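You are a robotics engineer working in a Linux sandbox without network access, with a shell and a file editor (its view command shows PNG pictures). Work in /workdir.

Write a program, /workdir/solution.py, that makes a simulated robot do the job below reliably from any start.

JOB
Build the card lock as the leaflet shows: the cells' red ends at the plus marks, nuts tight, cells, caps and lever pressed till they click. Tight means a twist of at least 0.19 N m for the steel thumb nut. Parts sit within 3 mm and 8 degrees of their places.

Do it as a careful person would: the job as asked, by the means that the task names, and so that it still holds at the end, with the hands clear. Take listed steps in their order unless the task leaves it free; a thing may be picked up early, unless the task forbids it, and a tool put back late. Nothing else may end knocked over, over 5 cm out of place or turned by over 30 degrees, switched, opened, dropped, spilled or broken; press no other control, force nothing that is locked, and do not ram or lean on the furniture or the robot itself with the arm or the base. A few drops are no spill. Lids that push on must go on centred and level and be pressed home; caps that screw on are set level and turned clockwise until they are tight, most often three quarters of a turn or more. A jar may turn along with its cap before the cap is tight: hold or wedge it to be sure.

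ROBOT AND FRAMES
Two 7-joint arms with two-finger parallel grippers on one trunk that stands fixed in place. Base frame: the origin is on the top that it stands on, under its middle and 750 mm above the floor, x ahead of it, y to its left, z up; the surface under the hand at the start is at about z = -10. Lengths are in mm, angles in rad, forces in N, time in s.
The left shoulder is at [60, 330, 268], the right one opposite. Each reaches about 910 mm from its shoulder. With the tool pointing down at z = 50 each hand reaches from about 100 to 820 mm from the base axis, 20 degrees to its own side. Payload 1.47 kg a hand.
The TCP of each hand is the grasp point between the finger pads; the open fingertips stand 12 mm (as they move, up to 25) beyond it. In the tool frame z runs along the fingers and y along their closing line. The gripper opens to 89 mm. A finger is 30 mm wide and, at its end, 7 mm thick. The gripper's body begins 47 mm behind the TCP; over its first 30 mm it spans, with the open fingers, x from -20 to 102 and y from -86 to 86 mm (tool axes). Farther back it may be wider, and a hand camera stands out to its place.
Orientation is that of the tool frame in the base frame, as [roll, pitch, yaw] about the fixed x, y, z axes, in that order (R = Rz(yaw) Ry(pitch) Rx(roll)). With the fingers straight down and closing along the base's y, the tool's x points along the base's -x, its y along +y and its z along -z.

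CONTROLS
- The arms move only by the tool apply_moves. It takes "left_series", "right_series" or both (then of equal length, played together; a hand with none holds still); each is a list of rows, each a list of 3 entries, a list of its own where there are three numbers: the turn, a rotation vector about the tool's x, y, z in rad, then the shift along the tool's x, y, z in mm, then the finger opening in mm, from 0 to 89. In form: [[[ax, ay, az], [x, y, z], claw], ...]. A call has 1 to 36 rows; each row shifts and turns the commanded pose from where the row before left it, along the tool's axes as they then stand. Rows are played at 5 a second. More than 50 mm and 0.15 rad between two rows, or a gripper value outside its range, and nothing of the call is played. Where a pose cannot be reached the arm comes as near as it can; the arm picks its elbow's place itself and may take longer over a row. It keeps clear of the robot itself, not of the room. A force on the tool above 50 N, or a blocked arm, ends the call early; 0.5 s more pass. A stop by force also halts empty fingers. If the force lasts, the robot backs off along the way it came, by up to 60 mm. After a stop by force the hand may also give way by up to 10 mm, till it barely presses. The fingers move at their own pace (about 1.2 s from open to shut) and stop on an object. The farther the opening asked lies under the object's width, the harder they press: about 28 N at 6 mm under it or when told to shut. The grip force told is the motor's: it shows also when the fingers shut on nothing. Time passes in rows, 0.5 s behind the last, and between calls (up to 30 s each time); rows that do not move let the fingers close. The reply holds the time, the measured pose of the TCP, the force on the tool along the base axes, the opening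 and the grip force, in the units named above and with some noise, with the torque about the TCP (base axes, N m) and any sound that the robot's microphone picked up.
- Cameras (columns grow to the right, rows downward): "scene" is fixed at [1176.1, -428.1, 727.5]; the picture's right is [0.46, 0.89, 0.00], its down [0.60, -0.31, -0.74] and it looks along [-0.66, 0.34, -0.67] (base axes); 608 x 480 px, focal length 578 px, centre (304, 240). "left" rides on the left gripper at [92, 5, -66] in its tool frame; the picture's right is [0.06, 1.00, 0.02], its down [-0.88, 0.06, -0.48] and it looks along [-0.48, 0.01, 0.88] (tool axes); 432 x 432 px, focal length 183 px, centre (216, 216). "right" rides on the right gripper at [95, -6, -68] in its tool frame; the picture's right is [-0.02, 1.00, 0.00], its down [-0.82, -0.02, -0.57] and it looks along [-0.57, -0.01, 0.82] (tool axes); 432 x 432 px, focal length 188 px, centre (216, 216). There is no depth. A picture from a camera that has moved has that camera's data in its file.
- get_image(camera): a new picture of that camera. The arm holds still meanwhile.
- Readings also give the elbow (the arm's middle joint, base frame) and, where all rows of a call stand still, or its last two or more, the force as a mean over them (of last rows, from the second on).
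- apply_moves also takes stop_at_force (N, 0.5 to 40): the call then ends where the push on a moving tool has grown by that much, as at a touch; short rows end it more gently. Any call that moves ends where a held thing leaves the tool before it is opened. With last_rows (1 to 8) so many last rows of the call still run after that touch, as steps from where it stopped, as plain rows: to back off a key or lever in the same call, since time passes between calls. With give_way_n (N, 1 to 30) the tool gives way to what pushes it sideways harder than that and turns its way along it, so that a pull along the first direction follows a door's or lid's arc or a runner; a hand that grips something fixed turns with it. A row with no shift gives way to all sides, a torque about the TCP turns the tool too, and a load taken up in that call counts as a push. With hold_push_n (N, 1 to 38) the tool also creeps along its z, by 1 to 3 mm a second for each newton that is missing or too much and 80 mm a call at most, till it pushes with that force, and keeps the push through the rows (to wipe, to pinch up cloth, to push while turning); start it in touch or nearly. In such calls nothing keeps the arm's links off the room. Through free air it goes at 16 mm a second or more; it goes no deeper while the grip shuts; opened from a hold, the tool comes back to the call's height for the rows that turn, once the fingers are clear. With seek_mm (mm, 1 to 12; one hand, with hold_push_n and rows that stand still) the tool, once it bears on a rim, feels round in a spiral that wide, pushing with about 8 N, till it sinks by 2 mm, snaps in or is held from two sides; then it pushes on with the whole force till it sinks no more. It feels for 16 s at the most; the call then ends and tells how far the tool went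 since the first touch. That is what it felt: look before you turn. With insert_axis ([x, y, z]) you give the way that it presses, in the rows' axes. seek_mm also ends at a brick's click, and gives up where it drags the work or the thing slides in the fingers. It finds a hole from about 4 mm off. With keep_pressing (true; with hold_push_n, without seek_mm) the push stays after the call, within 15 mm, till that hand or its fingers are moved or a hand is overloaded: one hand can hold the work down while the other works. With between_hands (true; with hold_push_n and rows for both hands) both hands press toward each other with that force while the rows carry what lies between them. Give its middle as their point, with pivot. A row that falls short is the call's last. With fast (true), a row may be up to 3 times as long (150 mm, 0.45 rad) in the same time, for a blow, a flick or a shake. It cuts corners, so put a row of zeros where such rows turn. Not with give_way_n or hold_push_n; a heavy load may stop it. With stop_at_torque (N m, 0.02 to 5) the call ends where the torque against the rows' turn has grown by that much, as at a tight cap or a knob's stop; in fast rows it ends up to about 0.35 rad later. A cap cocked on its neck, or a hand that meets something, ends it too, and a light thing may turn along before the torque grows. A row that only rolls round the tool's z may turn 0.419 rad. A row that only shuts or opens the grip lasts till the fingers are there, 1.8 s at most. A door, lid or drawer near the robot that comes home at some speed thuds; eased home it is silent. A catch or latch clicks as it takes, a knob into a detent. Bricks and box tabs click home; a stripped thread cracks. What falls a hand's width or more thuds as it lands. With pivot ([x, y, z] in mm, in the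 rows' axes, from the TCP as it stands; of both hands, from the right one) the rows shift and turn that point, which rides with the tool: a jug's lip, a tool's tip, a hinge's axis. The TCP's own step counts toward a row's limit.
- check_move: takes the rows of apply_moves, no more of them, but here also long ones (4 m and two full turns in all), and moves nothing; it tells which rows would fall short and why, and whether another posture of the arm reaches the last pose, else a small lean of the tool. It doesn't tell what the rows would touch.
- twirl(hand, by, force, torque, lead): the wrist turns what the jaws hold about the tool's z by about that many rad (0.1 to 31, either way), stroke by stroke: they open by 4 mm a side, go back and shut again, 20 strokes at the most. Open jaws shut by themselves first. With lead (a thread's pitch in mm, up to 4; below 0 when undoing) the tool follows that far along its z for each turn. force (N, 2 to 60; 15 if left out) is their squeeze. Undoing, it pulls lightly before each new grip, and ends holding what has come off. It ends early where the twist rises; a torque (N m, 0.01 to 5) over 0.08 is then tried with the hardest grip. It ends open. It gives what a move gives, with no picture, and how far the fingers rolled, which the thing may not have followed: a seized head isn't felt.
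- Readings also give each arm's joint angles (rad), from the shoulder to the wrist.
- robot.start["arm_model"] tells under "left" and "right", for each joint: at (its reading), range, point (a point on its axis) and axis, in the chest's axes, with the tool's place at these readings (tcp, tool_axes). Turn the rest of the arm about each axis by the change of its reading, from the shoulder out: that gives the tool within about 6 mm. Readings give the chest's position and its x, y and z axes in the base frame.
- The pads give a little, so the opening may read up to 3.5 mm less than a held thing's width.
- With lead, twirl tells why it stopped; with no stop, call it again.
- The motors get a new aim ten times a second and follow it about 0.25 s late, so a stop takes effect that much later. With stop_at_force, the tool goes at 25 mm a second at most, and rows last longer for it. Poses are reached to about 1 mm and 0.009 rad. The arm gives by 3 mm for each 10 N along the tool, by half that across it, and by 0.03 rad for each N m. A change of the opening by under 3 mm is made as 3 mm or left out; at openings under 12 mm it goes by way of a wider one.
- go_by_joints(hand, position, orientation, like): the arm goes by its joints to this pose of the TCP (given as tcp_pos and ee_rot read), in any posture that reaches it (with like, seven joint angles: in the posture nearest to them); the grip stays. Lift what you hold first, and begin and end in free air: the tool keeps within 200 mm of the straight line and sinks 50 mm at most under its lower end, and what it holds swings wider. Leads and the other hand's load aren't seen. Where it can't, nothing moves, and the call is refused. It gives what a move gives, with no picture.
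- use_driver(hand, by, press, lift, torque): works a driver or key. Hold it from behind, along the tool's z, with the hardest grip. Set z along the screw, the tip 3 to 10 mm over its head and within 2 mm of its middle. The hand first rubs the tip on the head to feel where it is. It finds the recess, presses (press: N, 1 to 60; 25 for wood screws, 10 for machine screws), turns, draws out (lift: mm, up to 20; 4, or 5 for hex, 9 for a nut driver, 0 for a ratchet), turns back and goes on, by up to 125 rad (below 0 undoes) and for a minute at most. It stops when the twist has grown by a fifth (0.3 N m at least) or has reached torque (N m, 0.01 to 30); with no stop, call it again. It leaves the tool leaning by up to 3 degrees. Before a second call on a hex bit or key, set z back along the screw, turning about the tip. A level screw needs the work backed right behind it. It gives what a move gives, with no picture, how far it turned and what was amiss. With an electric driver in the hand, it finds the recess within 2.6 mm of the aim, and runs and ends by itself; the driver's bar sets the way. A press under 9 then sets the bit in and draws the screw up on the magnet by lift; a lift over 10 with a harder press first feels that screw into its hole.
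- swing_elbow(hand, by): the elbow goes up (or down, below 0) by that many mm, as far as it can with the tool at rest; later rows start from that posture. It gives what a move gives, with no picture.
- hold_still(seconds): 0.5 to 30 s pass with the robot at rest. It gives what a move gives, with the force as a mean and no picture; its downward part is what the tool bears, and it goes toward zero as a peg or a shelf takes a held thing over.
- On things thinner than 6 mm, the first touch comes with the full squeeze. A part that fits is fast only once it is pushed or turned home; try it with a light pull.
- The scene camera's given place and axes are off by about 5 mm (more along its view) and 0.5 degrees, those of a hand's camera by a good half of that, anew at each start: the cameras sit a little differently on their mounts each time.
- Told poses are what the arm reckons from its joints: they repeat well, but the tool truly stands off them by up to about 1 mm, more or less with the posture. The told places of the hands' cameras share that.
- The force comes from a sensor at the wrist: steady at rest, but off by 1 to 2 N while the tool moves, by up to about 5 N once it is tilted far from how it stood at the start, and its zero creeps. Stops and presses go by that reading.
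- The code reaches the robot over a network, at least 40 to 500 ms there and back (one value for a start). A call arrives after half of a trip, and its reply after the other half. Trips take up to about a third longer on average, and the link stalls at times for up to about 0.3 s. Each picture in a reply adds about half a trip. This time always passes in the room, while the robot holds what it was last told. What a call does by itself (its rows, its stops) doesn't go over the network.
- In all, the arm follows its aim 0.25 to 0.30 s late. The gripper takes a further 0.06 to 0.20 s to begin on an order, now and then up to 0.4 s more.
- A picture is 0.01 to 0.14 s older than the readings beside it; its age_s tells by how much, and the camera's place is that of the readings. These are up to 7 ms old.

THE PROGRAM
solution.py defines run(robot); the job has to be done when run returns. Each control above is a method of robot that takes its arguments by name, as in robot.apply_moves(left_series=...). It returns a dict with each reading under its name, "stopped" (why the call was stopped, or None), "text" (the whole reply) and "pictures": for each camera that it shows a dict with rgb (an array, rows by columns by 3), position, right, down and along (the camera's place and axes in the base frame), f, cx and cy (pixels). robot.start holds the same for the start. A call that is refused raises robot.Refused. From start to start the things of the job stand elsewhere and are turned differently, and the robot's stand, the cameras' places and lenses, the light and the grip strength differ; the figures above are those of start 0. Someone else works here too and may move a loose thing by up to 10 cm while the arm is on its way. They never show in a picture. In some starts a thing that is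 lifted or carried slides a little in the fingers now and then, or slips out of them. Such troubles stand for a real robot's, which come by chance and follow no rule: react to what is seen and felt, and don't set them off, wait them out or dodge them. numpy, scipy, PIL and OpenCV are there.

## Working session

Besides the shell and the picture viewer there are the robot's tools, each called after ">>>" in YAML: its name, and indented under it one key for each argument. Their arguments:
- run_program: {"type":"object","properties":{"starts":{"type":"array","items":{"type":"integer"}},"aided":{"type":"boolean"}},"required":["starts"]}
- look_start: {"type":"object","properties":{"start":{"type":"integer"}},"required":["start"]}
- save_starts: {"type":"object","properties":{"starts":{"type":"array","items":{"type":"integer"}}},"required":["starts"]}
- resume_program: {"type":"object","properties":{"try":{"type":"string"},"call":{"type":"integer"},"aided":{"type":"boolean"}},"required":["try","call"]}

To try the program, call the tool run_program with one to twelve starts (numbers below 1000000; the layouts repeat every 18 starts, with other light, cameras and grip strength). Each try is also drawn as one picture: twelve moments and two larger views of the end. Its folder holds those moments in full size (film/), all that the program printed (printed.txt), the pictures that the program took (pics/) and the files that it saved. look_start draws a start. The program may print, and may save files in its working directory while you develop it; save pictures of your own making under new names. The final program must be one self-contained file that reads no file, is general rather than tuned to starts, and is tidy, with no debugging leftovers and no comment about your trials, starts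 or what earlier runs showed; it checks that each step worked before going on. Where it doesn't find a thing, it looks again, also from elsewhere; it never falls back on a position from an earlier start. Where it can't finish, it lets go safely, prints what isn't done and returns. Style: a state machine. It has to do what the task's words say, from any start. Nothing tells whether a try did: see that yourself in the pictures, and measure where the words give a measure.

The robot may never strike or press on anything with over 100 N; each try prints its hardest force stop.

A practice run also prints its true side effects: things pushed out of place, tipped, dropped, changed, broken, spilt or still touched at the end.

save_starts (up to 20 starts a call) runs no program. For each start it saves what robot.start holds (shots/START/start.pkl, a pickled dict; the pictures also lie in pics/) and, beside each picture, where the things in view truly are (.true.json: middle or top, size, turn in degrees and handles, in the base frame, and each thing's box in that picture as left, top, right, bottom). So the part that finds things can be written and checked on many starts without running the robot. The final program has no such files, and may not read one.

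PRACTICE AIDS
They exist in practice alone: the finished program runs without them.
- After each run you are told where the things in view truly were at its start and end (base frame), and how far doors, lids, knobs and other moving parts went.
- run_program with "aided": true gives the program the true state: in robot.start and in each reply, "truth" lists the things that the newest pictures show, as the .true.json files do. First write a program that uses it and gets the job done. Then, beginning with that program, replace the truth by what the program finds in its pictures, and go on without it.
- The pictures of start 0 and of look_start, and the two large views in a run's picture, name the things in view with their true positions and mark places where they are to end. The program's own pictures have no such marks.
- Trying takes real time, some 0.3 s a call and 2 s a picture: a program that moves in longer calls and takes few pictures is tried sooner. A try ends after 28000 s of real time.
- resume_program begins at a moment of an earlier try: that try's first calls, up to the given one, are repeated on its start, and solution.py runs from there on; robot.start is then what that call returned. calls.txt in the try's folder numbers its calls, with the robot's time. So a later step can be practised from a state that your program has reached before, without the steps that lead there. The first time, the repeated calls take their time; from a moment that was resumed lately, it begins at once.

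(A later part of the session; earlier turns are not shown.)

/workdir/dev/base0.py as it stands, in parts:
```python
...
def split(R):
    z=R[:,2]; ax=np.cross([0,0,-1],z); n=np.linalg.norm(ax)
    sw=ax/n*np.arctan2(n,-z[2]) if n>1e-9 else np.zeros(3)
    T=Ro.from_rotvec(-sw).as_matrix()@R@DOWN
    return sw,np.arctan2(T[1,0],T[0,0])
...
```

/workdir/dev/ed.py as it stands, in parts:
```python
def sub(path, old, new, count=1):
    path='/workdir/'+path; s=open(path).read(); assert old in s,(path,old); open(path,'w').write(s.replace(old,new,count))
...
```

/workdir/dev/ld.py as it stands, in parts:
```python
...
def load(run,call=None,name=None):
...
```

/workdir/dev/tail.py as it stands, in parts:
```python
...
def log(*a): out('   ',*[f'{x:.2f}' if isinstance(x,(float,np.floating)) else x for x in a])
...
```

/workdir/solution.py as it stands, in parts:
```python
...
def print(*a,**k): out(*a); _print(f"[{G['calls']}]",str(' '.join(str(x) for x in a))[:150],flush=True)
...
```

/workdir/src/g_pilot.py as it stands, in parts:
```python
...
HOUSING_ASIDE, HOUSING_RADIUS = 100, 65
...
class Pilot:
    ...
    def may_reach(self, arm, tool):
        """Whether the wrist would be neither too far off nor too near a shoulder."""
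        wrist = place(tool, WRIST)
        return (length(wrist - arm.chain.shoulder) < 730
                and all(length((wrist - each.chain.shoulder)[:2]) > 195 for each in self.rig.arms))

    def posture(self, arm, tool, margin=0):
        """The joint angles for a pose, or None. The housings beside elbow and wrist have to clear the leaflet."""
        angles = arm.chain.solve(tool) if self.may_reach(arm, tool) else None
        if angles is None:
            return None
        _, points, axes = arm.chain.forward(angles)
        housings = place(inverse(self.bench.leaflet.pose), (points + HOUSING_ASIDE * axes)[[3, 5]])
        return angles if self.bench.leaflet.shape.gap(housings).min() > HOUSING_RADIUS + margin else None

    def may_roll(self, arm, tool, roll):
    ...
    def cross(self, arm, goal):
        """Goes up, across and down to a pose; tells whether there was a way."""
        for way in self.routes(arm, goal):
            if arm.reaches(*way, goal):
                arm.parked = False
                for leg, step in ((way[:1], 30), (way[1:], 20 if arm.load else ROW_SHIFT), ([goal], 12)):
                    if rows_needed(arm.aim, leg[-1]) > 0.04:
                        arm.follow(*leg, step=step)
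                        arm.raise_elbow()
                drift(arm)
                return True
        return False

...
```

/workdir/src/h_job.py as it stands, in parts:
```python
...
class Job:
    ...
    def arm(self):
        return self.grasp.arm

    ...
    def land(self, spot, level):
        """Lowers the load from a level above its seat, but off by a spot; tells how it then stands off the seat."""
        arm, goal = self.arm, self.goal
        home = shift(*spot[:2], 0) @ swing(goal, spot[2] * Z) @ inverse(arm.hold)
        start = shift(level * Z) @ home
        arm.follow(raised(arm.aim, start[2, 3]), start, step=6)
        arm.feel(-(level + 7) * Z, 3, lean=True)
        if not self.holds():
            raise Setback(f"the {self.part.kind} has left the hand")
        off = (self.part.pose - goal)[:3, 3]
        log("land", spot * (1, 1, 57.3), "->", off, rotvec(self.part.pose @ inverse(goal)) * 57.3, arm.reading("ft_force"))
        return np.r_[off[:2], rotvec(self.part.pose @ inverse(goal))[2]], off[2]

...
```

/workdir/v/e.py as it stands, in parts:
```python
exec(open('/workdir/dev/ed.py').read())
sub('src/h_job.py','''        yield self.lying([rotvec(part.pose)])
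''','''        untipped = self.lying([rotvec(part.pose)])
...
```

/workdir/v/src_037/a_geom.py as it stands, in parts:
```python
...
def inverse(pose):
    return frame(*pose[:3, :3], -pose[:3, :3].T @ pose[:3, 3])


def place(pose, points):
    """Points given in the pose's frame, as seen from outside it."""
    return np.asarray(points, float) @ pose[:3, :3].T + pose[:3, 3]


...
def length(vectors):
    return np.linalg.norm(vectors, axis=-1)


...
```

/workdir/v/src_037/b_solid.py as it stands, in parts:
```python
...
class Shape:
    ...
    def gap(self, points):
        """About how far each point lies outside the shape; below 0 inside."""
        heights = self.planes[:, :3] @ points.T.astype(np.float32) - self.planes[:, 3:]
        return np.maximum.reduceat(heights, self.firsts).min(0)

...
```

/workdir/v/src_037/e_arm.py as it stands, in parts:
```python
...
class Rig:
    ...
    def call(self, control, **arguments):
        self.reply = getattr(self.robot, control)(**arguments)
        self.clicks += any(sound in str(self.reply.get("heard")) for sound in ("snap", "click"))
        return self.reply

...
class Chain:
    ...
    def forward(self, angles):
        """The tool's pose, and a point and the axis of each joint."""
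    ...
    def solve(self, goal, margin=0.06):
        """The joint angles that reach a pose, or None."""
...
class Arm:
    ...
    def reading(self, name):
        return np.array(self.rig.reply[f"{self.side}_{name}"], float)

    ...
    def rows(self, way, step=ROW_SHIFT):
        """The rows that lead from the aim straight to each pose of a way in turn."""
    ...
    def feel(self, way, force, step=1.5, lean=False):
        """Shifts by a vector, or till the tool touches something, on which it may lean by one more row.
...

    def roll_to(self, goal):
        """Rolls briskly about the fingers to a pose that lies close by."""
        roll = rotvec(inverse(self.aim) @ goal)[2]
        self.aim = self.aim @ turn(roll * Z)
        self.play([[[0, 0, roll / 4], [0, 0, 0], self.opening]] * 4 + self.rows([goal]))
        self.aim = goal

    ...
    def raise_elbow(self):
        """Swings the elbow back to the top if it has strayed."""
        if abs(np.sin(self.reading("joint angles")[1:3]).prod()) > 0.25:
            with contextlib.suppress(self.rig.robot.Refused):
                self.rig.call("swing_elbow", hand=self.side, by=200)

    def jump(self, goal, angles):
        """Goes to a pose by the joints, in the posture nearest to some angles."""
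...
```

```bash
cd /workdir && cat show.sh; grep -n "land" runs/044_start81/log.txt | sed -n 1,70p | cut -c1-170
```

```text
#!/bin/bash
# show.sh RUN FROM_REGEX TO_REGEX [GREP]
f=runs/$1/log.txt; [ -f $f ] || f=runs/$1/printed.txt
awk "/$2/{f=1} /$3/{if(f)exit} f" $f | grep -E "${4:-.}" | sed -E 's/stopped in row [0-9]+ \((left|right) hand\)/stop/; s/the (left|right) tool went since the first touch//; s/; the commanded pose.*//; s/it sank and bears again, or is held from two sides/SANK/' | tr -s ' ' | sed 's/\[ /[/g; s/ \]/]/g' | cut -c1-250
40:    land [0. 0. 0.] -> [-0.43 -0.85  7.5 ] [0.03 0.31 0.23] [ 0.1  0.5 -0.2]
69:    land [0. 0. 0.] -> [0.25 0.07 6.47] [0.32 0.01 0.07] [-0.9 -0.3  2. ]
97:    land [0. 0. 0.] -> [ 0.03 -0.27  7.02] [ 0.09 -0.2  -0.16] [-0.8  0.9  3.6]
137:    land [0. 0. 0.] -> [ 0.14 -0.27  6.22] [ 0.06 -0.    0.03] [-1.6 -1.5  3.2]
170:    land [0. 0. 0.] -> [ 0.27 -0.87  0.09] [-0.31  0.05  0.11] [-0.3  0.3  3. ]
193:    land [0. 0. 0.] -> [ 0.47 -0.32  1.52] [-0.09  0.06 -0.06] [-0.2  0.3  2.9]
219:    land [0. 0. 0.] -> [-0.36 -0.63  7.03] [-0.31  0.1   0.08] [-0.5 -0.8  2.9]
220:    land [0.32 0.51 0.09] -> [-0.35  0.29  5.72] [-0.09  0.08  0.08] [ 0.1 -0.2 -0.2]
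222:    land [0.95 0.35 0.3 ] -> [ 1.21 -0.13  6.95] [ 0.11 -0.28  0.5 ] [-0.4  0.   2.6]
223:    land [ 0.53  0.77 -0.18] -> [0.33 0.39 7.05] [-0.04  0.03 -0.02] [-1.1  0.4  3.1]
224:    land [ 0.59 -0.43 -0.06] -> [ 0.72 -0.91  6.85] [-0.21  0.04 -0.13] [-0.7  0.7  2.9]
225:    land [-1.1   0.27 -0.07] -> [-0.75 -0.4   6.94] [-0.2   0.16 -0.02] [-0.6  0.3  2.7]
226:    land [-1.12  1.29 -0.22] -> [-1.26  0.93  6.93] [-0.15  0.15 -0.02] [-0.6  0.8  2.9]
227:    land [0.78 1.33 0.06] -> [0.31 0.99 6.82] [-0.04  0.03 -0.02] [-1.2  0.4  3.3]
229:    land [-1.36  0.23  0.13] -> [-1.28 -0.59  7.21] [0.26 0.23 0.26] [-0.7  0.4  3. ]
230:    land [ 0.33 -0.15 -0.06] -> [ 0.01 -0.32  5.4 ] [ 0.21 -0.29 -0.21] [-0.6 -0.1  0. ]
231:    land [ 1.37  1.32 -0.01] -> [1.6  0.79 6.89] [ 0.21 -0.29 -0.21] [-1.1  0.6  3.9]
232:    land [-0.44  2.01  0.01] -> [-0.42  1.78  6.99] [-0.16  0.1   0.25] [-1.1  0.3  2.7]
233:    land [-0.31 -1.2   0.24] -> [-0.53 -2.05  6.89] [-0.22  0.11  0.14] [-0.9  0.3  2.9]
234:    land [-1.49  0.79 -0.11] -> [-1.37 -0.28  6.68] [-0.27  0.17 -0.26] [-0.7  0.6  3. ]
236:    land [-0.03 -0.54  0.3 ] -> [-0.12 -0.96  6.83] [-0.26 -0.07  0.51] [ 0.6 -0.3  2.5]
237:    land [ 0.95  1.85 -0.13] -> [1.15 1.18 6.92] [-0.2  -0.02 -0.06] [-1.1  0.5  3.4]
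238:    land [-0.93  1.44 -0.01] -> [-0.69  0.88  6.81] [-0.19  0.04 -0.06] [-1.1  0.1  3.5]
239:    land [ 1.29 -0.53  0.11] -> [ 1.07 -1.13  6.81] [-0.2  -0.07 -0.12] [ 0.7 -0.1  3.1]
240:    land [ 0.82  0.73 -0.03] -> [1.   0.08 6.71] [-0.19  0.04 -0.12] [-0.5 -1.5  2.4]
241:    land [-1.39 -0.76  0.35] -> [-1.2  -1.16  6.9 ] [-0.08  0.04  0.51] [ 0.4 -0.3  3.1]
243:    land [-1.95  0.84 -0.03] -> [-1.6   0.05  6.83] [-0.03  0.35 -0.02] [-1.  -1.2  2.8]
244:    land [ 0.18 -1.21  0.21] -> [ 0.23 -1.16  6.83] [ 0.12  0.11 -0.08] [-1.1  0.1  3.4]
245:    land [0.36 2.26 0.06] -> [0.54 2.23 6.71] [0.29 0.1  0.03] [-1.4  0.3  3.3]
246:    land [ 1.79 -0.29  0.47] -> [ 2.81 -0.55  6.61] [-0.04 -0.4   0.43] [ 0.3 -0.6  2.4]
247:    land [-2.51 -1.22  0.05] -> [-2.33 -1.35  6.7 ] [-0.02 -0.17 -0.08] [-0.6  0.4  3.1]
248:    land [ 0.48 -1.75  0.14] -> [ 0.87 -1.84  6.6 ] [-0.02 -0.17 -0.08] [-1.   0.4  3.3]
250:    land [ 1.49 -0.21  0.  ] -> [ 2.07 -0.34  6.43] [-0.04 -0.37  0.25] [ 0.4 -0.1  3. ]
251:    land [-1.85  1.77 -0.4 ] -> [-1.56  1.46  6.71] [ 0.15 -0.15 -0.26] [ 0.2 -0.6  2.9]
291:    land [0. 0. 0.] -> [ 0.07 -0.12 -0.21] [-0.06 -0.02 -0.2 ] [-0.7 -0.3  3.4]
318:    land [0. 0. 0.] -> [0.22 0.06 0.23] [0.15 0.01 0.26] [-0.7 -0.1  3.6]
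347:    land [0. 0. 0.] -> [ 0.37  0.43 -0.25] [-0.02  0.19 -0.15] [-0.2  3.2  0.6]
369:    land [0. 0. 0.] -> [ 0.09  0.28 15.55] [0.18 0.08 0.17] [-0.8  1.1  1.2]
370:    land [-0.33 -0.65 -0.03] -> [ 0.08 -0.32  6.64] [ 0.18  0.09 -0.34] [ 1.3  4.4 -0.1]
428:    land [0. 0. 0.] -> [ 0.37  0.22 13.99] [-0.01 -0.05  0.18] [-0.2  2.1 -0.6]
429:    land [-0.57 -0.44  0.19] -> [-0.07 -0.4   6.29] [-0.05  0.05  0.29] [-1.6  1.5  2.2]
488:    land [0.48 5.98 0.02] -> [1.44 5.74 2.92] [-0.14  0.08  0.01] [-0.8 -0.7  4. ]
489:    land [0. 0. 0.] -> [ 0.64 -0.16  1.42] [-0.14  0.08  0.01] [-0.5 -0.5  3.7]
518:    land [0.5  5.98 0.02] -> [0.81 6.29 3.93] [ 0.11 -0.08 -0.08] [-1.3  2.4  2. ]
519:    land [0. 0. 0.] -> [0.12 0.25 2.43] [ 0.22 -0.09 -0.08] [-0.6  4.7  1. ]
548:    land [0. 0. 0.] -> [-0.18  0.03  2.41] [ 0.24 -0.27  0.2 ] [-2.8  4.1  2.4]
565:    land [0. 0. 0.] -> [0.06 0.28 2.41] [-0.01 -0.18 -0.05] [ 1.5 -1.5  2.7]
```

```bash
cd /workdir && grep -n -B6 -A6 "LEANT" runs/044_start72/log.txt | cut -c1-220 | head -60; cat dev/ed.py; cat final.py
```

```text
216-    close 47 spindle [859.2 106.2  28.5] z [-0.    0.01  1.  ] <m0.44 e0.44 p0.75 s1.01> err [ 0.2 -0.8  0.5] tilt 0 yaw -176.0
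217-[507 t846 cpu169 v100] judge spindle
218-[507 t846 cpu169 v100] choose_grasp spindle
219-    grasp 0 left 3.50 tilt 0.47/0.47 [ 4.39  0.   28.01] 8 18 8
220-[518 t867 cpu171 v100] pick spindle
221-    pregrasp [-0.02  0.3  -0.  ] <m0.47 e0.47 p0.80 s0.97>
222:LEANT apply_moves the left forearm leant on something, up to 6 N
223:LEANT apply_moves the left forearm leant on something, up to 9 N
224-    left 0.25 width 0.35 27.1 [0.  0.2 1.4]
225:LEANT apply_moves the left forearm leant on something, up to 12 N
226-    hold v101 [0.44 0.43] [0.1 0.  0.1] [-0.  -0.1 -0. ] [-0.2  0.1  0.7] [-0.7 -1.5 -0.2] err [ 0.3  0.1 -0.9]
227-[524 t876 cpu171 v102] carry spindle
228-    hold v102 [0.21 0.17] [-0.1 -0.1 -0.1] [0. 0. 0.] [ 1.1  0.2 -2.1] [-0.  -1.6  0.5] err [ 0.4 -0.  -0.4]
229-    track 0 [0.06 0.38] 0.09 0.48
230-[529 t883 cpu172 v103] insert spindle
231-    hold v103 [0.29 0.29] [-0.  0. -0.] [-0.  -0.1 -0. ] [ 0.5  0.3 -1.3] [-0.2 -1.2 -0. ] err [ 0.5  0.4 -0.2]
def sub(path, old, new, count=1):
    path='/workdir/'+path; s=open(path).read(); assert old in s,(path,old); open(path,'w').write(s.replace(old,new,count))
def between(path, a, b, new):
    path='/workdir/'+path; s=open(path).read(); i=s.index(a); j=s.index(b,i) if b else len(s); open(path,'w').write(s[:i]+new+s[j:])
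# builds the finished solution.py from src/, without the development calls
import ast,glob,re,collections
s=''.join(open(f).read() for f in sorted(glob.glob('/workdir/src/*.py')))
dev=r'(log|note|enter|missed|drift|held)\('
s=''.join(l for l in s.splitlines(True) if not re.match(r'\s+((if .*|else): )?'+dev,l))
old='''    def run(self, state=None):
        state = state or self.find_chassis
'''
assert old in s
s=s.replace(old,'''    def run(self):
        state = self.find_chassis
''').rstrip()+'\n'
s=re.sub(r'\n+(# -{20,}\n#.*\n# -{20,})\n+',lambda m:'\n\n\n'+m[1]+'\n\n',s)
open('/workdir/solution.py','w').write(s)
tree=ast.parse(s)
loads=collections.Counter(n.id for n in ast.walk(tree) if isinstance(n,ast.Name) and isinstance(n.ctx,ast.Load))
attrs=collections.Counter(n.attr for n in ast.walk(tree) if isinstance(n,ast.Attribute) and isinstance(n.ctx,ast.Load))
ns={}; exec(compile(s,'solution','exec'),ns)
import builtins,symtable
print('unused globals',[k for k in ns if not k.startswith('__') and not loads[k] and k!='run'])
print('unused methods',[f.name for c in ast.walk(tree) if isinstance(c,ast.ClassDef) for f in c.body if isinstance(f,ast.FunctionDef) and not f.name.startswith('__') and not attrs[f.name]])
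print('unused attributes',{n.attr for n in ast.walk(tree) if isinstance(n,ast.Attribute) and isinstance(n.ctx,ast.Store) and not attrs[n.attr]})
for f in ast.walk(tree):
    if isinstance(f,ast.FunctionDef):
        L={n.id for n in ast.walk(f) if isinstance(n,ast.Name) and isinstance(n.ctx,ast.Load)}
        S={n.id for n in ast.walk(f) if isinstance(n,ast.Name) and isinstance(n.ctx,ast.Store)}|{a.arg for a in f.args.args}
        if S-L-{'_','self'}: print('unused in',f.name,S-L-{'_','self'})
def walk(t):
    for x in t.get_symbols():
        if x.is_global() and x.is_referenced() and x.get_name() not in ns and not hasattr(builtins,x.get_name()): print('UNDEFINED',x.get_name(),t.get_name())
    for c in t.get_children(): walk(c)
walk(symtable.symtable(s,'s','exec'))
print(len(s.splitlines()),'lines; long:',[n+1 for n,l in enumerate(s.splitlines()) if len(l)>120])
```

```bash
cd /workdir && export OMP_NUM_THREADS=1 && python - <<'E'
exec(open('/workdir/dev/ed.py').read())
sub('src/e_arm.py','''    def roll_to(self, goal):''','''    def settle(self, depth):
        """Sinks by a depth at most, till the tool bears on something that it did not merely brush."""
        free = self.reading("ft_force")
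        for _ in range(3):
            depth = self.feel(-depth * Z, 3, lean=True)
            if depth < 3 or length(self.reading("ft_force") - free) > 1.3:
                break
            log("brushed", depth, self.reading("ft_force") - free)

    def roll_to(self, goal):''')
sub('src/h_job.py','''        arm.feel(-(level + 7) * Z, 3, lean=True)
''','''        arm.settle(level + 7)
''')
sub('src/e_arm.py','''        """Swings the elbow back to the top if it has strayed."""
        if abs(np.sin(self.reading("joint angles")[1:3]).prod()) > 0.25:
''','''        """Swings the elbow back to the top if it has strayed, which matters most in a stretched arm."""
        pitch, roll = self.reading("joint angles")[1:3]
        if abs(np.sin(pitch) * np.sin(roll)) > (0.05 if pitch > 0.8 else 0.25):
''')
sub('src/e_arm.py','''                self.rig.call("swing_elbow", hand=self.side, by=200)
''','''                self.rig.call("swing_elbow", hand=self.side, by=200)
            log("elbow", pitch, roll, "->", self.reading("joint angles")[1:3])
''')
E
cat mk.py | head -60; sed -n 500,522p runs/044_start72/calls.txt | cut -c1-200
```

```text
# usage: mk.py [stop=EXPR] [resume=RUN:CALL]
import sys,glob,pickle,zlib,base64
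s=''.join(open(f).read() for f in sorted(glob.glob('/workdir/src/*.py')))+open('/workdir/dev/tail.py').read()
for a in sys.argv[1:]:
    k,v=a.split('=',1)
    if k=='stop': s+=f'STOP=lambda job,name: {v}\n'
    if k=='add': s+=open(v).read()
    if k=='resume':
        r,c=v.split(':'); d=pickle.load(open(f'/workdir/runs/{r}/log.pkl','rb')); st=[x for x in d['states'] if x['call']==int(c) and x['name']=='locate'][0]
        s+=f'RESUME={base64.b64encode(zlib.compress(pickle.dumps((d["start"],st))))!r}\n'
open('/workdir/solution.py','w').write(s); compile(s,'s','exec')
500 831.5 s swing_elbow
501 836.0 s go_by_joints
502 836.2 s check_move
503 842.5 s apply_moves
504 843.5 s swing_elbow
505 844.7 s apply_moves
506 845.7 s swing_elbow
507 845.9 s get_image
508 848.6 s check_move
509 849.7 s apply_moves
510 850.7 s swing_elbow
511 856.9 s apply_moves
512 857.2 s check_move
513 863.7 s apply_moves
514 864.8 s swing_elbow
515 866.0 s apply_moves
516 867.2 s swing_elbow
517 867.4 s check_move
518 867.6 s check_move
519 867.8 s get_image
520 869.8 s apply_moves
521 873.3 s apply_moves
522 874.9 s apply_moves
```

```bash
cd /workdir && export OMP_NUM_THREADS=1 && cat dev/tail.py; sed -n 205,222p runs/044_start72/log.txt | cut -c1-200; sed -n 480,500p runs/044_start72/calls.txt; ls runs/044_start72
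```

```text
# ---- dev tail
import pickle,time,traceback,base64,zlib
np.set_printoptions(precision=2,suppress=True,linewidth=200)
NAMES={'lock cell':'cell','reader circuit':'circuit','clutch motor':'motor','spring cassette':'cassette','square spindle':'spindle','bronze lock cover':'cover','steel thumb nut':'nut','round reader cap':'cap','green signal lens':'lens','door lever':'lever','lock chassis':'chassis'}
G=dict(built=[],calls=0,truth=[],views=[],states=[],t0=time.process_time(),pic=0,w0=time.time())
Rating.__repr__=lambda r:f'<m{r.merit:.2f} e{r.edges:.2f} p{r.paints:.2f} s{r.share:.2f}>'
LOG=[]
def out(*a): LOG.append(' '.join(str(x) for x in a))
_print=print
def print(*a,**k): out(*a); _print(f"[{G['calls']}]",str(' '.join(str(x) for x in a))[:150],flush=True)
def log(*a): out('   ',*[f'{x:.2f}' if isinstance(x,(float,np.floating)) else x for x in a])
def missed(arm,miss):
    G.setdefault('miss',[]).append(np.r_[miss[:3,3],rotvec(miss)])
    if length(miss[:3,3])>2 or length(rotvec(miss))>.025: log('MISS',G['calls'],miss[:3,3],rotvec(miss)*57.3)
def drift(arm):
    q=arm.chain.solve(arm.pose,0); r=arm.reading('joint angles'); G.setdefault('drift',[]).append((G['calls'],r,q))
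def held(job,view,kept,slid,m):
    a,p=job.arm,job.part; o=[]
    for T in (kept,slid):
        h=inverse(view.tool)@T; o+=[(place(h,p.shape.middle)-place(a.hold,p.shape.middle)).round(1),(rotvec(h@inverse(a.hold))*57.3).round(1)]
    T=[t for t in G['truth'] if NAMES.get(t['name'])==p.kind]
    if T: o+=['err',((p.middle-min((t['centre'] for t in T),key=lambda c:length(c-p.middle)))@view.tool[:3,:3]).round(1)]
    log('hold' if p.pose is kept else 'SLID',f'v{view.n}',np.array(m),*o)
def PRESS(): return {}
def heard(job):
    return ' ; '.join(l for l in job.rig.reply['text'].split('\n') if l and not l.startswith(('left_','right_','chest','time_s','left joints','right joints','truth'))).replace(': the force on the tool changed by as much as was asked; the commanded pose now lies on the row\'s line, as far along as the tool got','')[:400]
def note(job,tag,p):
    T=[t for t in G['truth'] if NAMES.get(t['name'])==p.kind]; o=''
    if T:
        t=min(T,key=lambda t:length(t['centre']-p.middle)); o=f"err {(p.middle-t['centre']).round(1)} tilt {t['tilt']} yaw {t['yaw']}"
    log(tag,p.kind,p.middle.round(1),'z',p.pose[:3,2],p.rating,o)
def freeze(job,name):
    b=job.bench; g=job.grasp
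    return dict(name=name,call=G['calls'],nview=len(G['views']),left=len(job.steps),pose=b.pose,scale=b.scale,lock=b.lock.pose,built=[(LEAFLET.index(s),p) for s,p in b.built.items()],
        parts=[(p.kind,p.pose,p.rating and (p.rating.edges,p.rating.paints,p.rating.share),0,p is job.part) for p in b.parts],
        arms=[(a.camera.fix,a.camera.offsets,a.camera.casts[:20],a.parked,a.command,a.opening) for a in job.rig.arms])
def enter(job,state):
    out(f"[{G['calls']} t{job.rig.reply['time_s']:.0f} cpu{time.process_time()-G['t0']:.0f} v{len(G['views'])}]",state.__name__,job.steps[0].kind if job.steps else '')
    G['state']=state.__name__
    if job.bench: G['states'].append(freeze(job,state.__name__))
    if STOP and STOP(job,state.__name__): raise KeyboardInterrupt
class Proxy:
    def __init__(s,r): s.r=r; s.start=r.start; s.Refused=r.Refused
    def __getattr__(s,n):
        def f(**k):
            G['calls']+=1
            if time.time()-G['w0']>WALL or G['calls']>4000: print('WATCHDOG'); raise KeyboardInterrupt
            try: r=getattr(s.r,n)(**k)
            except s.Refused as e: log('refused',n,str(e)[:80]); raise
            if n=='check_move' and 'fall short' in r['text']: log('SHORT',G['calls'],r['text'][r['text'].find('(row'):][:150])
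            if r.get('truth'): G['truth']=r['truth']
            for a in (G['job'].rig.arms if 'job' in G and r.get('truth') and 'left_tcp_pos' in r else ()):
                if a.load:
                    P=shift(r[a.side+'_tcp_pos'])@turn(Rotation.from_euler('xyz',r[a.side+'_ee_rot']).as_rotvec())
                    T=[place(inverse(P),t['centre']) for t in r['truth'] if NAMES.get(t['name'])==a.load.kind]
                    if T:
                        c=min(T,key=length); l=G.get('inhand')
                        if l and l[0] is a.load and length(c-l[1])>1.8: log('TRUE-SLIDE',G['calls'],n,l[1].round(1),'->',c.round(1),r[a.side+'_grip_width'])
                        G['inhand']=(a.load,c)
            for t in (r.get('truth') or []) if 'job' in G else ():
                k=NAMES.get(t['name'],t['name']); x=np.r_[t['centre'],t['tilt']]; l=G.setdefault('seen',{}).get(k); j=G['job']
                if k in('cell','nut'): continue
                if j.part and j.part.kind==k and j.part in j.bench.parts and G.get('state') not in('locate','choose_grasp','survey'): G['seen'].pop(k,None); continue
                if l is None or np.abs(l-x).max()>2.5:
                    if l is not None: log('TRUE-MOVE',G['calls'],n,k,l,'->',x)
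                    G['seen'][k]=x
            for l in r['text'].split('\n'):
                if 'leant' in l or 'hardest' in l and l!=G.get('hard'): print('LEANT',n,l)
                if 'hardest' in l: G['hard']=l
            if 'heard' in r['text']: log('SOUND',G['calls'],n,r.get('heard'))
            return r
        return f
_init=View.__init__
def _vi(s,picture,camera,opening,joints):
    _init(s,picture,camera,opening,joints); s.n=len(G['views'])
    G['views'].append(dict({k:v for k,v in picture.items() if k!='rgb'},png=cv2.imencode('.jpg',np.asarray(picture['rgb'],np.uint8),[1,98,cv2.IMWRITE_JPEG_SAMPLING_FACTOR,cv2.IMWRITE_JPEG_SAMPLING_FACTOR_444])[1],mount=camera.mount,opening=opening,joints=joints,call=G['calls'],truth=G['truth']))
View.__init__=_vi
WALL=10000; STOP=None
def thaw(b,st):
    b.lock.pose=st['lock']; cur=None
    b.built={LEAFLET[n]:T for n,T in st['built']}; b.reshape()
    for k,T,r,_,c in st['parts']:
        b.parts.append(Part(k,b.shapes[k],T,r and Rating(*r)))
        if c: cur=b.parts[-1]
    return cur
RESUME=None
def run(robot):
    p=Proxy(robot); state=None
    if RESUME:
        start,st=pickle.loads(zlib.decompress(base64.b64decode(RESUME)))
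        for c in start['pictures'].values(): c['rgb']=np.full((432,432,3),128,np.uint8)
        p.start=start; job=Job(p); job.rig.reply=robot.start; job.set_up(st['pose'],st['scale']); job.calibrated=True; G['calls']=st['call']
        job.part=thaw(job.bench,st)
        for a,x in zip(job.rig.arms,st['arms']): a.camera.fix,a.camera.offsets,a.camera.casts,a.parked,a.command,a.opening=x
        for a in job.rig.arms if st.get('adopted') else (): a.command,a.opening,a.parked=a.told,min(89,max(0,a.width)),abs(a.told[1,3])>550
        state=getattr(job,st['name'])
    else: job=Job(p)
    G['job']=job
    try: job.run(state)
    except KeyboardInterrupt: pass
    except Exception: out(traceback.format_exc()); _print(traceback.format_exc()[-500:])
    start={k:v for k,v in p.start.items() if k not in('pictures','text','truth')}
    start['pictures']={c:{k:v for k,v in d.items() if k!='rgb'} for c,d in p.start['pictures'].items()}
    if job.bench: G['states'].append(freeze(job,'end'))
    pickle.dump(dict(start=start,views=G['views'],states=G['states'],miss=G.get('miss'),drift=G.get('drift')),open('log.pkl','wb'))
    import resource; print('END left',len(job.steps),'t',job.rig.reply['time_s'],'MB',resource.getrusage(0).ru_maxrss//1024)
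    open('log.txt','w').write('\n'.join(LOG)+'\n')
    land [0. 0. 0.] -> [ 0.49 -0.17  0.89] [0.3  0.11 0.14] [-0.4  0.   2.2]
[473 t794 cpu165 v95] release cassette
[475 t797 cpu165 v95] fasten cassette
[475 t797 cpu165 v95] inspect cassette
    track 0 [ 0.65 -0.16] -0.07 0.47
    seat0 cassette [666.7  50.   43.2] z [-0.    0.01  1.  ] <m0.60 e0.64 p0.95 s0.85> err [-0.3 -1.   1.2] tilt 0 yaw 93.0
    SEAT cassette [-0.14  0.    1.18] 0.71 <m0.60 e0.64 p0.95 s0.85> True
    piece circuit <m0.49 e0.51 p0.81 s0.90>
    piece motor <m0.44 e0.46 p0.74 s0.90>
    piece cassette <m0.60 e0.64 p0.95 s0.85>
[486 t809 cpu168 v97] locate spindle
    close 47 spindle [859.2 106.2  28.5] z [-0.    0.01  1.  ] <m0.44 e0.44 p0.75 s1.01> err [ 0.2 -0.8  0.5] tilt 0 yaw -176.0
[507 t846 cpu169 v100] judge spindle
[507 t846 cpu169 v100] choose_grasp spindle
    grasp 0 left 3.50 tilt 0.47/0.47 [ 4.39  0.   28.01] 8 18 8
[518 t867 cpu171 v100] pick spindle
    pregrasp [-0.02  0.3  -0.  ] <m0.47 e0.47 p0.80 s0.97>
LEANT apply_moves the left forearm leant on something, up to 6 N
480 802.8 s swing_elbow
481 804.6 s apply_moves
482 804.7 s get_image
483 805.1 s check_move
484 807.8 s apply_moves
485 809.0 s swing_elbow
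486 809.2 s get_image
487 811.8 s check_move
488 814.3 s apply_moves
489 815.5 s swing_elbow
490 815.6 s get_image
491 816.2 s check_move
492 818.9 s apply_moves
493 820.1 s swing_elbow
494 821.2 s apply_moves
495 822.4 s swing_elbow
496 822.6 s get_image
497 823.2 s check_move
498 824.4 s apply_moves
499 830.3 s apply_moves
500 831.5 s swing_elbow
calls.txt
film
film.png
log.pkl
log.txt
pics
printed.txt
solution.py
```

```bash
cd /workdir && export OMP_NUM_THREADS=1 && python - <<'E'
import pickle,numpy as np
np.set_printoptions(precision=2,suppress=True,linewidth=200)
d=pickle.load(open('runs/044_start72/log.pkl','rb'))
for c,r,q in d['drift']:
    if 440<c<540: print(c,r,q, np.sin(r[1])*np.sin(r[2]))
E
grep -c swing_elbow runs/044*/calls.txt; grep -n -A5 "def raise_elbow" runs/044_start72/solution.py
```

```text
443 [ 0.23 -0.34  0.78  2.85  0.45  0.59  2.17] [ 0.92 -0.26  0.    2.87  0.    0.54  2.48] -0.23646446032868104
447 [-0.07 -0.07  0.71  2.68  0.08  0.51  2.14] [ 0.63 -0.05  0.    2.68 -0.    0.51  2.2 ] -0.04298980242234921
452 [-0.64 -0.58 -0.21  2.27 -0.12  1.44  0.1 ] [-0.92 -0.57  0.    2.27 -0.    1.44 -0.03] 0.11295024053812092
456 [-1.79 -0.45  2.9   1.93  0.15  0.79  0.66] [1.13 0.44 0.   1.93 0.   0.79 0.76] -0.10322033802626127
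468 [-2.66 -0.8   3.06  1.17  0.07  1.17  0.45] [ 0.43  0.8   0.    1.17 -0.    1.17  0.48] -0.0599540280349808
480 [-2.36 -0.45  2.79  1.94  0.56  0.59  0.56] [0.46 0.42 0.   1.95 0.32 0.54 0.72] -0.1484623982924057
485 [-2.35 -0.59  2.81  1.64  0.23  0.95 -0.14] [ 0.52  0.57  0.    1.64 -0.    0.93 -0.  ] -0.1824732520183326
489 [-2.63 -1.08  2.73  0.93  0.16  0.97 -0.79] [ 0.31  1.05  0.    0.92 -0.26  0.98 -0.62] -0.35023046956198906
495 [-2.62 -0.85  2.84  1.41  0.2   0.63  0.21] [ 0.3   0.82  0.    1.41 -0.15  0.62  0.41] -0.22276881612107516
500 [-3.03  0.81  2.46  2.24 -0.47  1.59  0.49] [-0.92 -0.56  0.    2.26 -0.    1.44 -0.02] 0.45402129746773223
506 [0.29 1.31 0.3  0.51 0.23 0.86 0.18] [0.37 1.34 0.   0.44 0.56 0.92 0.12] 0.2876771376085633
511 [-0.63 -0.58 -0.22  2.27 -0.12  1.45  0.1 ] [-0.92 -0.56  0.    2.27  0.    1.44 -0.03] 0.11763406097537535
516 [ 0.22  1.08  0.18  0.96 -0.46  0.69  0.59] [ 0.31  1.07  0.    0.97 -0.24  0.66  0.5 ] 0.16041308867481469
528 [ 0.42  0.52  0.06  1.81 -0.61  0.46  1.02] [ 0.47  0.52  0.    1.81 -0.56  0.45  0.99] 0.030290894846922857
537 [0.13 0.41 0.35 1.96 0.07 0.55 0.9 ] [0.45 0.39 0.   1.95 0.31 0.58 0.74] 0.13399717129121044
runs/044_start360000/calls.txt:72
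runs/044_start63/calls.txt:40
runs/044_start67/calls.txt:52
runs/044_start69/calls.txt:60
runs/044_start72/calls.txt:65
runs/044_start81/calls.txt:61
runs/044_start85/calls.txt:47
runs/044_start90/calls.txt:70
995:    def raise_elbow(self):
996-        """Swings the elbow back to the top if it has strayed."""
997-        if abs(np.sin(self.reading("joint angles")[1:3]).prod()) > 0.25:
998-            with contextlib.suppress(self.rig.robot.Refused):
999-                self.rig.call("swing_elbow", hand=self.side, by=200)
1000-
```

```bash
cd /workdir && cat > solution.py <<'E'
import numpy as np
np.set_printoptions(precision=2,suppress=True)
def run(robot):
    def show(tag,r): print(tag,np.array(r['left_joint angles']),r['left_tcp_pos'],r['left_elbow'],[l for l in r['text'].split('\n') if l and not l.startswith(('left_','right_','chest','time_s','left joints','right joints','truth'))])
    r=robot.start; show('start',r)
    for _ in range(3):
        try: r=robot.swing_elbow(hand='left',by=200); show('swing',r)
        except robot.Refused as e: print('ref',e)
    try:
        r=robot.go_by_joints(hand='left',position=r['left_tcp_pos'],orientation=r['left_ee_rot'],like=[0.31,1.07,0,0.97,-0.24,0.66,0.5]); show('jump',r)
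    except robot.Refused as e: print('ref',e)
    w=r['left_grip_width']
    r=robot.apply_moves(left_series=[[[0,0,0],[0,0,0],26]]); show('grip',r)
    r=robot.apply_moves(left_series=[[[0,0,0],[0,0,40/14],26]]*14,stop_at_force=5); show('down',r)
    r=robot.apply_moves(left_series=[[[0,0,0],[0,0,0],0]]); show('grip',r)
    r=robot.apply_moves(left_series=[[[0,0,0],[0,0,0],26]]); show('grip',r)
    r=robot.apply_moves(left_series=[[[0,0,0],[0,0,-40/14],26]]*14,stop_at_force=5); show('up',r)
E
```

```text
(no output)
```

>>> resume_program:
  try: "044_start72"
  call: 516
  aided: true

```text
start 72: the program ran to its end; ended at 883 s after 9 calls; force stops 0; side effects: none; picture: runs/045_start72/film.png
truly, at the start (base frame, mm): spring cassette middle [290.0, -158.0, 10.0], turned 70.0 degrees; square spindle middle [859.0, 107.0, 28.0], turned -176.0 degrees; clutch motor middle [502.0, 132.0, 13.0], turned 29.0 degrees; reader circuit middle [829.0, 37.0, 10.0], turned 35.0 degrees; bronze lock cover middle [618.0, -135.0, 17.0], turned 155.0 degrees; lock cell middle [268.0, 76.0, 9.0], turned 11.0 degrees; lock cell middle [337.0, 106.0, 9.0], turned 180.0 degrees; lock cell middle [274.0, 43.0, 9.0], turned -177.0 degrees; lock cell middle [357.0, 47.0, 9.0], turned -177.0 degrees; steel thumb nut middle [306.0, -28.0, 10.0], turned -69.0 degrees; steel thumb nut middle [363.0, -18.0, 10.0], turned -21.0 degrees; round reader cap middle [632.0, 140.0, 9.0], turned 72.0 degrees; green signal lens middle [384.0, -151.0, 9.0], turned -6.0 degrees; door lever middle [862.0, -80.0, 13.0], turned -55.0 degrees; card lock leaflet middle [581.0, 300.0, 120.0], turned 3.0 degrees; lock chassis middle [568.0, 45.0, 40.0], turned 3.0 degrees
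truly, at the end (base frame, mm): spring cassette middle [667.0, 51.0, 42.0], turned 93.0 degrees; square spindle middle [860.0, 107.0, 28.0], turned -179.0 degrees; clutch motor middle [630.0, 49.0, 45.0], turned 3.0 degrees; reader circuit middle [589.0, 47.0, 46.0], turned 3.0 degrees; bronze lock cover middle [618.0, -135.0, 17.0], turned 155.0 degrees; lock cell middle [475.0, 27.0, 44.0], turned 3.0 degrees; lock cell middle [530.0, 30.0, 44.0], turned 3.0 degrees; lock cell middle [529.0, 56.0, 44.0], turned 3.0 degrees; lock cell middle [474.0, 54.0, 44.0], turned 3.0 degrees; steel thumb nut middle [306.0, -28.0, 10.0], turned -69.0 degrees; steel thumb nut middle [363.0, -18.0, 10.0], turned -21.0 degrees; round reader cap middle [632.0, 140.0, 9.0], turned 72.0 degrees; green signal lens middle [385.0, -151.0, 9.0], turned -6.0 degrees; door lever middle [862.0, -80.0, 13.0], turned -55.0 degrees; lock chassis middle [568.0, 45.0, 40.0], turned 3.0 degrees; card lock board middle [571.0, 1.0, 10.0], turned 3.0 degrees
start [ 0.22  1.08  0.18  0.96 -0.46  0.69  0.59] [825.5, 104.8, 88.6] [334.1, 259.2, 361.2] ['left hand out of reach, approached as far as the arm can: row 1']
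swing [ 0.22  1.08  0.18  0.96 -0.46  0.69  0.59] [825.5, 104.8, 88.5] [333.9, 259.9, 361.2] ['left hand out of reach, approached as far as the arm can: row 1']
swing [ 0.22  1.08  0.18  0.96 -0.46  0.69  0.59] [825.5, 104.7, 88.5] [333.8, 258.9, 361.1] ['left hand out of reach, approached as far as the arm can: row 1']
swing [ 0.22  1.08  0.18  0.96 -0.46  0.69  0.59] [825.5, 104.8, 88.5] [334.0, 260.1, 361.1] ['left hand out of reach, approached as far as the arm can: row 1']
jump [ 0.31  1.07 -0.    0.98 -0.24  0.66  0.5 ] [825.5, 105.0, 88.7] [327.9, 242.9, 363.9] []
grip [ 0.32  1.07 -0.    0.98 -0.24  0.66  0.5 ] [825.2, 104.5, 88.2] [328.1, 243.1, 363.2] []
down [ 0.31  1.26  0.    0.72 -0.22  0.72  0.47] [844.8, 105.2, 52.8] [340.9, 241.0, 305.8] []
grip [ 0.31  1.26  0.    0.72 -0.22  0.72  0.47] [844.7, 105.2, 52.5] [340.9, 241.0, 305.8] []
grip [ 0.31  1.26  0.    0.72 -0.22  0.72  0.47] [844.7, 105.2, 52.4] [340.9, 241.0, 305.8] []
up [ 0.32  1.06 -0.01  0.98 -0.24  0.66  0.5 ] [825.3, 105.0, 88.5] [328.2, 242.1, 364.0] []
```

```bash
cd /workdir && export OMP_NUM_THREADS=1 && python - <<'E'
exec(open('/workdir/dev/ed.py').read())
sub('src/e_arm.py','''        """Swings the elbow back to the top if it has strayed, which matters most in a stretched arm."""
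        pitch, roll = self.reading("joint angles")[1:3]
        if abs(np.sin(pitch) * np.sin(roll)) > (0.05 if pitch > 0.8 else 0.25):
''','''        """Swings the elbow back toward the top if it has strayed."""
        if abs(np.sin(self.reading("joint angles")[1:3]).prod()) > 0.25:
''')
sub('src/e_arm.py','''            log("elbow", pitch, roll, "->", self.reading("joint angles")[1:3])
''','')
sub('src/g_pilot.py','''    def posture(self, arm, tool, margin=0):
        """The joint angles for a pose, or None. The housings beside elbow and wrist have to clear the leaflet."""
        angles = arm.chain.solve(tool) if self.may_reach(arm, tool) else None
        if angles is None:
            return None
        _, points, axes = arm.chain.forward(angles)
        housings = place(inverse(self.bench.leaflet.pose), (points + HOUSING_ASIDE * axes)[[3, 5]])
        return angles if self.bench.leaflet.shape.gap(housings).min() > HOUSING_RADIUS + margin else None
''','''    def elbow_room(self, arm, angles):
        """How far the housings beside elbow and wrist stay off the leaflet."""
        _, points, axes = arm.chain.forward(angles)
        housings = place(inverse(self.bench.leaflet.pose), (points + HOUSING_ASIDE * axes)[[3, 5]])
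        return self.bench.leaflet.shape.gap(housings).min() - HOUSING_RADIUS

    def posture(self, arm, tool, margin=0):
        """The joint angles for a pose, or None if there are none with so much elbow room."""
        angles = arm.chain.solve(tool) if self.may_reach(arm, tool) else None
        return angles if angles is not None and self.elbow_room(arm, angles) > margin else None

    def tuck_in(self, arm):
        """Brings an arm that has strayed a little toward the leaflet into just the posture that was planned."""
        angles, planned = arm.reading("joint angles"), self.posture(arm, arm.aim)
        if planned is not None and np.abs(angles - planned).max() < 0.5:
            if self.elbow_room(arm, angles) < min(80, self.elbow_room(arm, planned) - 5):
                log("tuck", self.elbow_room(arm, angles), self.elbow_room(arm, planned), angles - planned)
                with contextlib.suppress(self.rig.robot.Refused):
                    arm.jump(arm.command, planned)
''')
sub('src/g_pilot.py','''                        arm.raise_elbow()
''','''                        arm.raise_elbow()
                        self.tuck_in(arm)
''')
E
cat dev/ld.py; grep -n "leaflet" src/f_bench.py
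```

```text
exec(open('/workdir/solution.py').read())
import sys
print=_print
out=_print
class R: pass
def load(run,call=None,name=None):
    d=pickle.load(open(f'/workdir/runs/{run}/log.pkl','rb'))
    st=[s for s in d['states'] if (call is None or s['call']==call) and (name is None or s['name']==name)][-1]
    r=R(); r.start=d['start']
    for c in r.start['pictures'].values(): c['rgb']=np.full((432,432,3),128,np.uint8)
    job=Job(r); job.set_up(st['pose'],st['scale']); job.part=thaw(job.bench,st)
    for a,x in zip(job.rig.arms,st['arms']): a.camera.fix,a.camera.offsets,a.camera.casts,a.parked,a.command,a.opening=x
    def view(i):
        p=d['views'][i]; a=min(job.rig.arms,key=lambda a:np.abs(a.camera.mount-p['mount']).sum())
        v=View(dict(p,rgb=cv2.imdecode(p['png'],1)),a.camera,p['opening'],p['joints']); v.truth=p['truth']; v.i=i; return v
    return job,view,st,d
_l=open('/workdir/dev/lib.py').read(); exec(_l[_l.index('def draw'):_l.index('def truths')])
def crop(v,P,n=90,size=300):
    c=v.project(P); return (255*np.clip(cv2.resize(cv2.getRectSubPix(v.rgb,(n,n),tuple(map(float,c))),(size,size),interpolation=cv2.INTER_CUBIC)[...,::-1]/255.,0,1)**.6).astype(np.uint8)
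194:        self.leaflet = Part("leaflet", Shape([box((0, 170, -2), (600, 340, 4), "steel")]), foot @ turn(0.94 * X))
195:        self.fixtures += [self.leaflet, Part("stand", Shape([box((0, 140, 137), (600, 130, 274), "steel")]), foot)]
```

```bash
cd /workdir && export OMP_NUM_THREADS=1 && python mk.py && python - <<'E'
exec(open('/workdir/dev/ld.py').read())
import glob,os
for r in sorted(glob.glob('runs/044*')):
    job,view,st,d=load(os.path.basename(r),name='choose_grasp')
    P=job.pilot; n=0; rows=[]
    for c,a,q in d['drift']:
        if q is None: continue
        # which arm: the one where both give the same tool
        for arm in job.rig.arms:
            T=arm.chain.forward(a)[0]
            p=place(inverse(job.bench.pose),T[:3,3])
        arm=min(job.rig.arms,key=lambda arm:length(place(inverse(job.bench.pose),arm.chain.forward(a)[0][:3,3])[:2]-(0,-45)))
        ra,rq=P.elbow_room(arm,a),P.elbow_room(arm,q)
        if ra<min(80,rq-5):
            dev=length((arm.chain.forward((a+q)/2)[0]-arm.chain.forward(a)[0])[:3,3])
            rows.append((c,arm.side[0],round(ra),round(rq),round(float(np.abs(a-q).max()),2),round(dev)))
    print(r,len(d['drift']),rows)
E
```

```text
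runs/044_start360000 182 [(101, 'l', 74, 84, 0.08, 1), (104, 'l', 23, 38, 0.15, 1), (108, 'l', 24, 40, 0.17, 1), (414, 'l', 49, 55, 0.53, 10), (433, 'l', 75, 100, 0.2, 2), (485, 'l', 57, 87, 0.26, 2), (502, 'l', 20, 36, 0.28, 3), (509, 'l', 19, 37, 0.17, 1), (535, 'l', 30, 62, 0.27, 3), (539, 'l', 11, 40, 0.25, 3), (545, 'l', 10, 26, 0.43, 8), (549, 'l', 4, 30, 0.29, 3), (596, 'l', 44, 50, 0.17, 0), (969, 'l', 65, 103, 0.32, 4), (983, 'l', 28, 44, 0.15, 0), (1003, 'l', 5, 32, 0.29, 2), (1069, 'l', 71, 102, 0.28, 3)]
runs/044_start63 163 []
runs/044_start67 182 []
runs/044_start69 199 []
runs/044_start72 165 [(104, 'l', 30, 42, 0.13, 1), (108, 'l', 31, 46, 0.15, 1), (516, 'l', 7, 30, 0.22, 1), (541, 'l', 80, 119, 0.41, 7), (721, 'l', 53, 68, 0.15, 1), (847, 'l', 48, 80, 0.3, 4), (905, 'l', 77, 87, 0.12, 1), (918, 'l', 27, 33, 0.07, 1), (928, 'l', -27, -2, 0.38, 5), (933, 'l', -5, 30, 0.38, 4), (999, 'l', 76, 103, 0.26, 3)]
runs/044_start81 200 []
runs/044_start85 188 []
runs/044_start90 209 [(107, 'l', 31, 36, 0.06, 1), (111, 'l', 34, 42, 0.08, 0), (336, 'l', -33, -3, 0.51, 5), (478, 'l', 20, 32, 0.11, 1), (503, 'l', 7, 28, 0.38, 5), (519, 'l', 38, 60, 0.19, 2), (523, 'l', 25, 40, 0.14, 1), (536, 'l', 29, 41, 0.37, 7), (556, 'l', 79, 106, 0.3, 3), (605, 'l', 35, 40, 0.65, 2), (751, 'l', 26, 67, 0.43, 7), (833, 'l', 6, 32, 0.23, 3), (874, 'l', 58, 85, 0.25, 2), (954, 'l', -15, -4, 0.13, 0), (974, 'l', 17, 31, 0.15, 0), (1104, 'l', 75, 84, 0.09, 0), (1107, 'l', 22, 36, 0.15, 1), (1111, 'l', 24, 32, 0.19, 1), (1165, 'l', 77, 103, 0.26, 3)]
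```

```bash
cd /workdir && export OMP_NUM_THREADS=1 && python - <<'E'
exec(open('/workdir/dev/ed.py').read())
sub('src/g_pilot.py','np.abs(angles - planned).max() < 0.5','np.abs(angles - planned).max() < 0.4')
sub('src/g_pilot.py','min(80, self.elbow_room','min(45, self.elbow_room')
E
python final.py | tail -5; python mk.py
```

```text
UNDEFINED radius top
UNDEFINED roll top
UNDEFINED yaw top
UNDEFINED lean top
2379 lines; long: []
```

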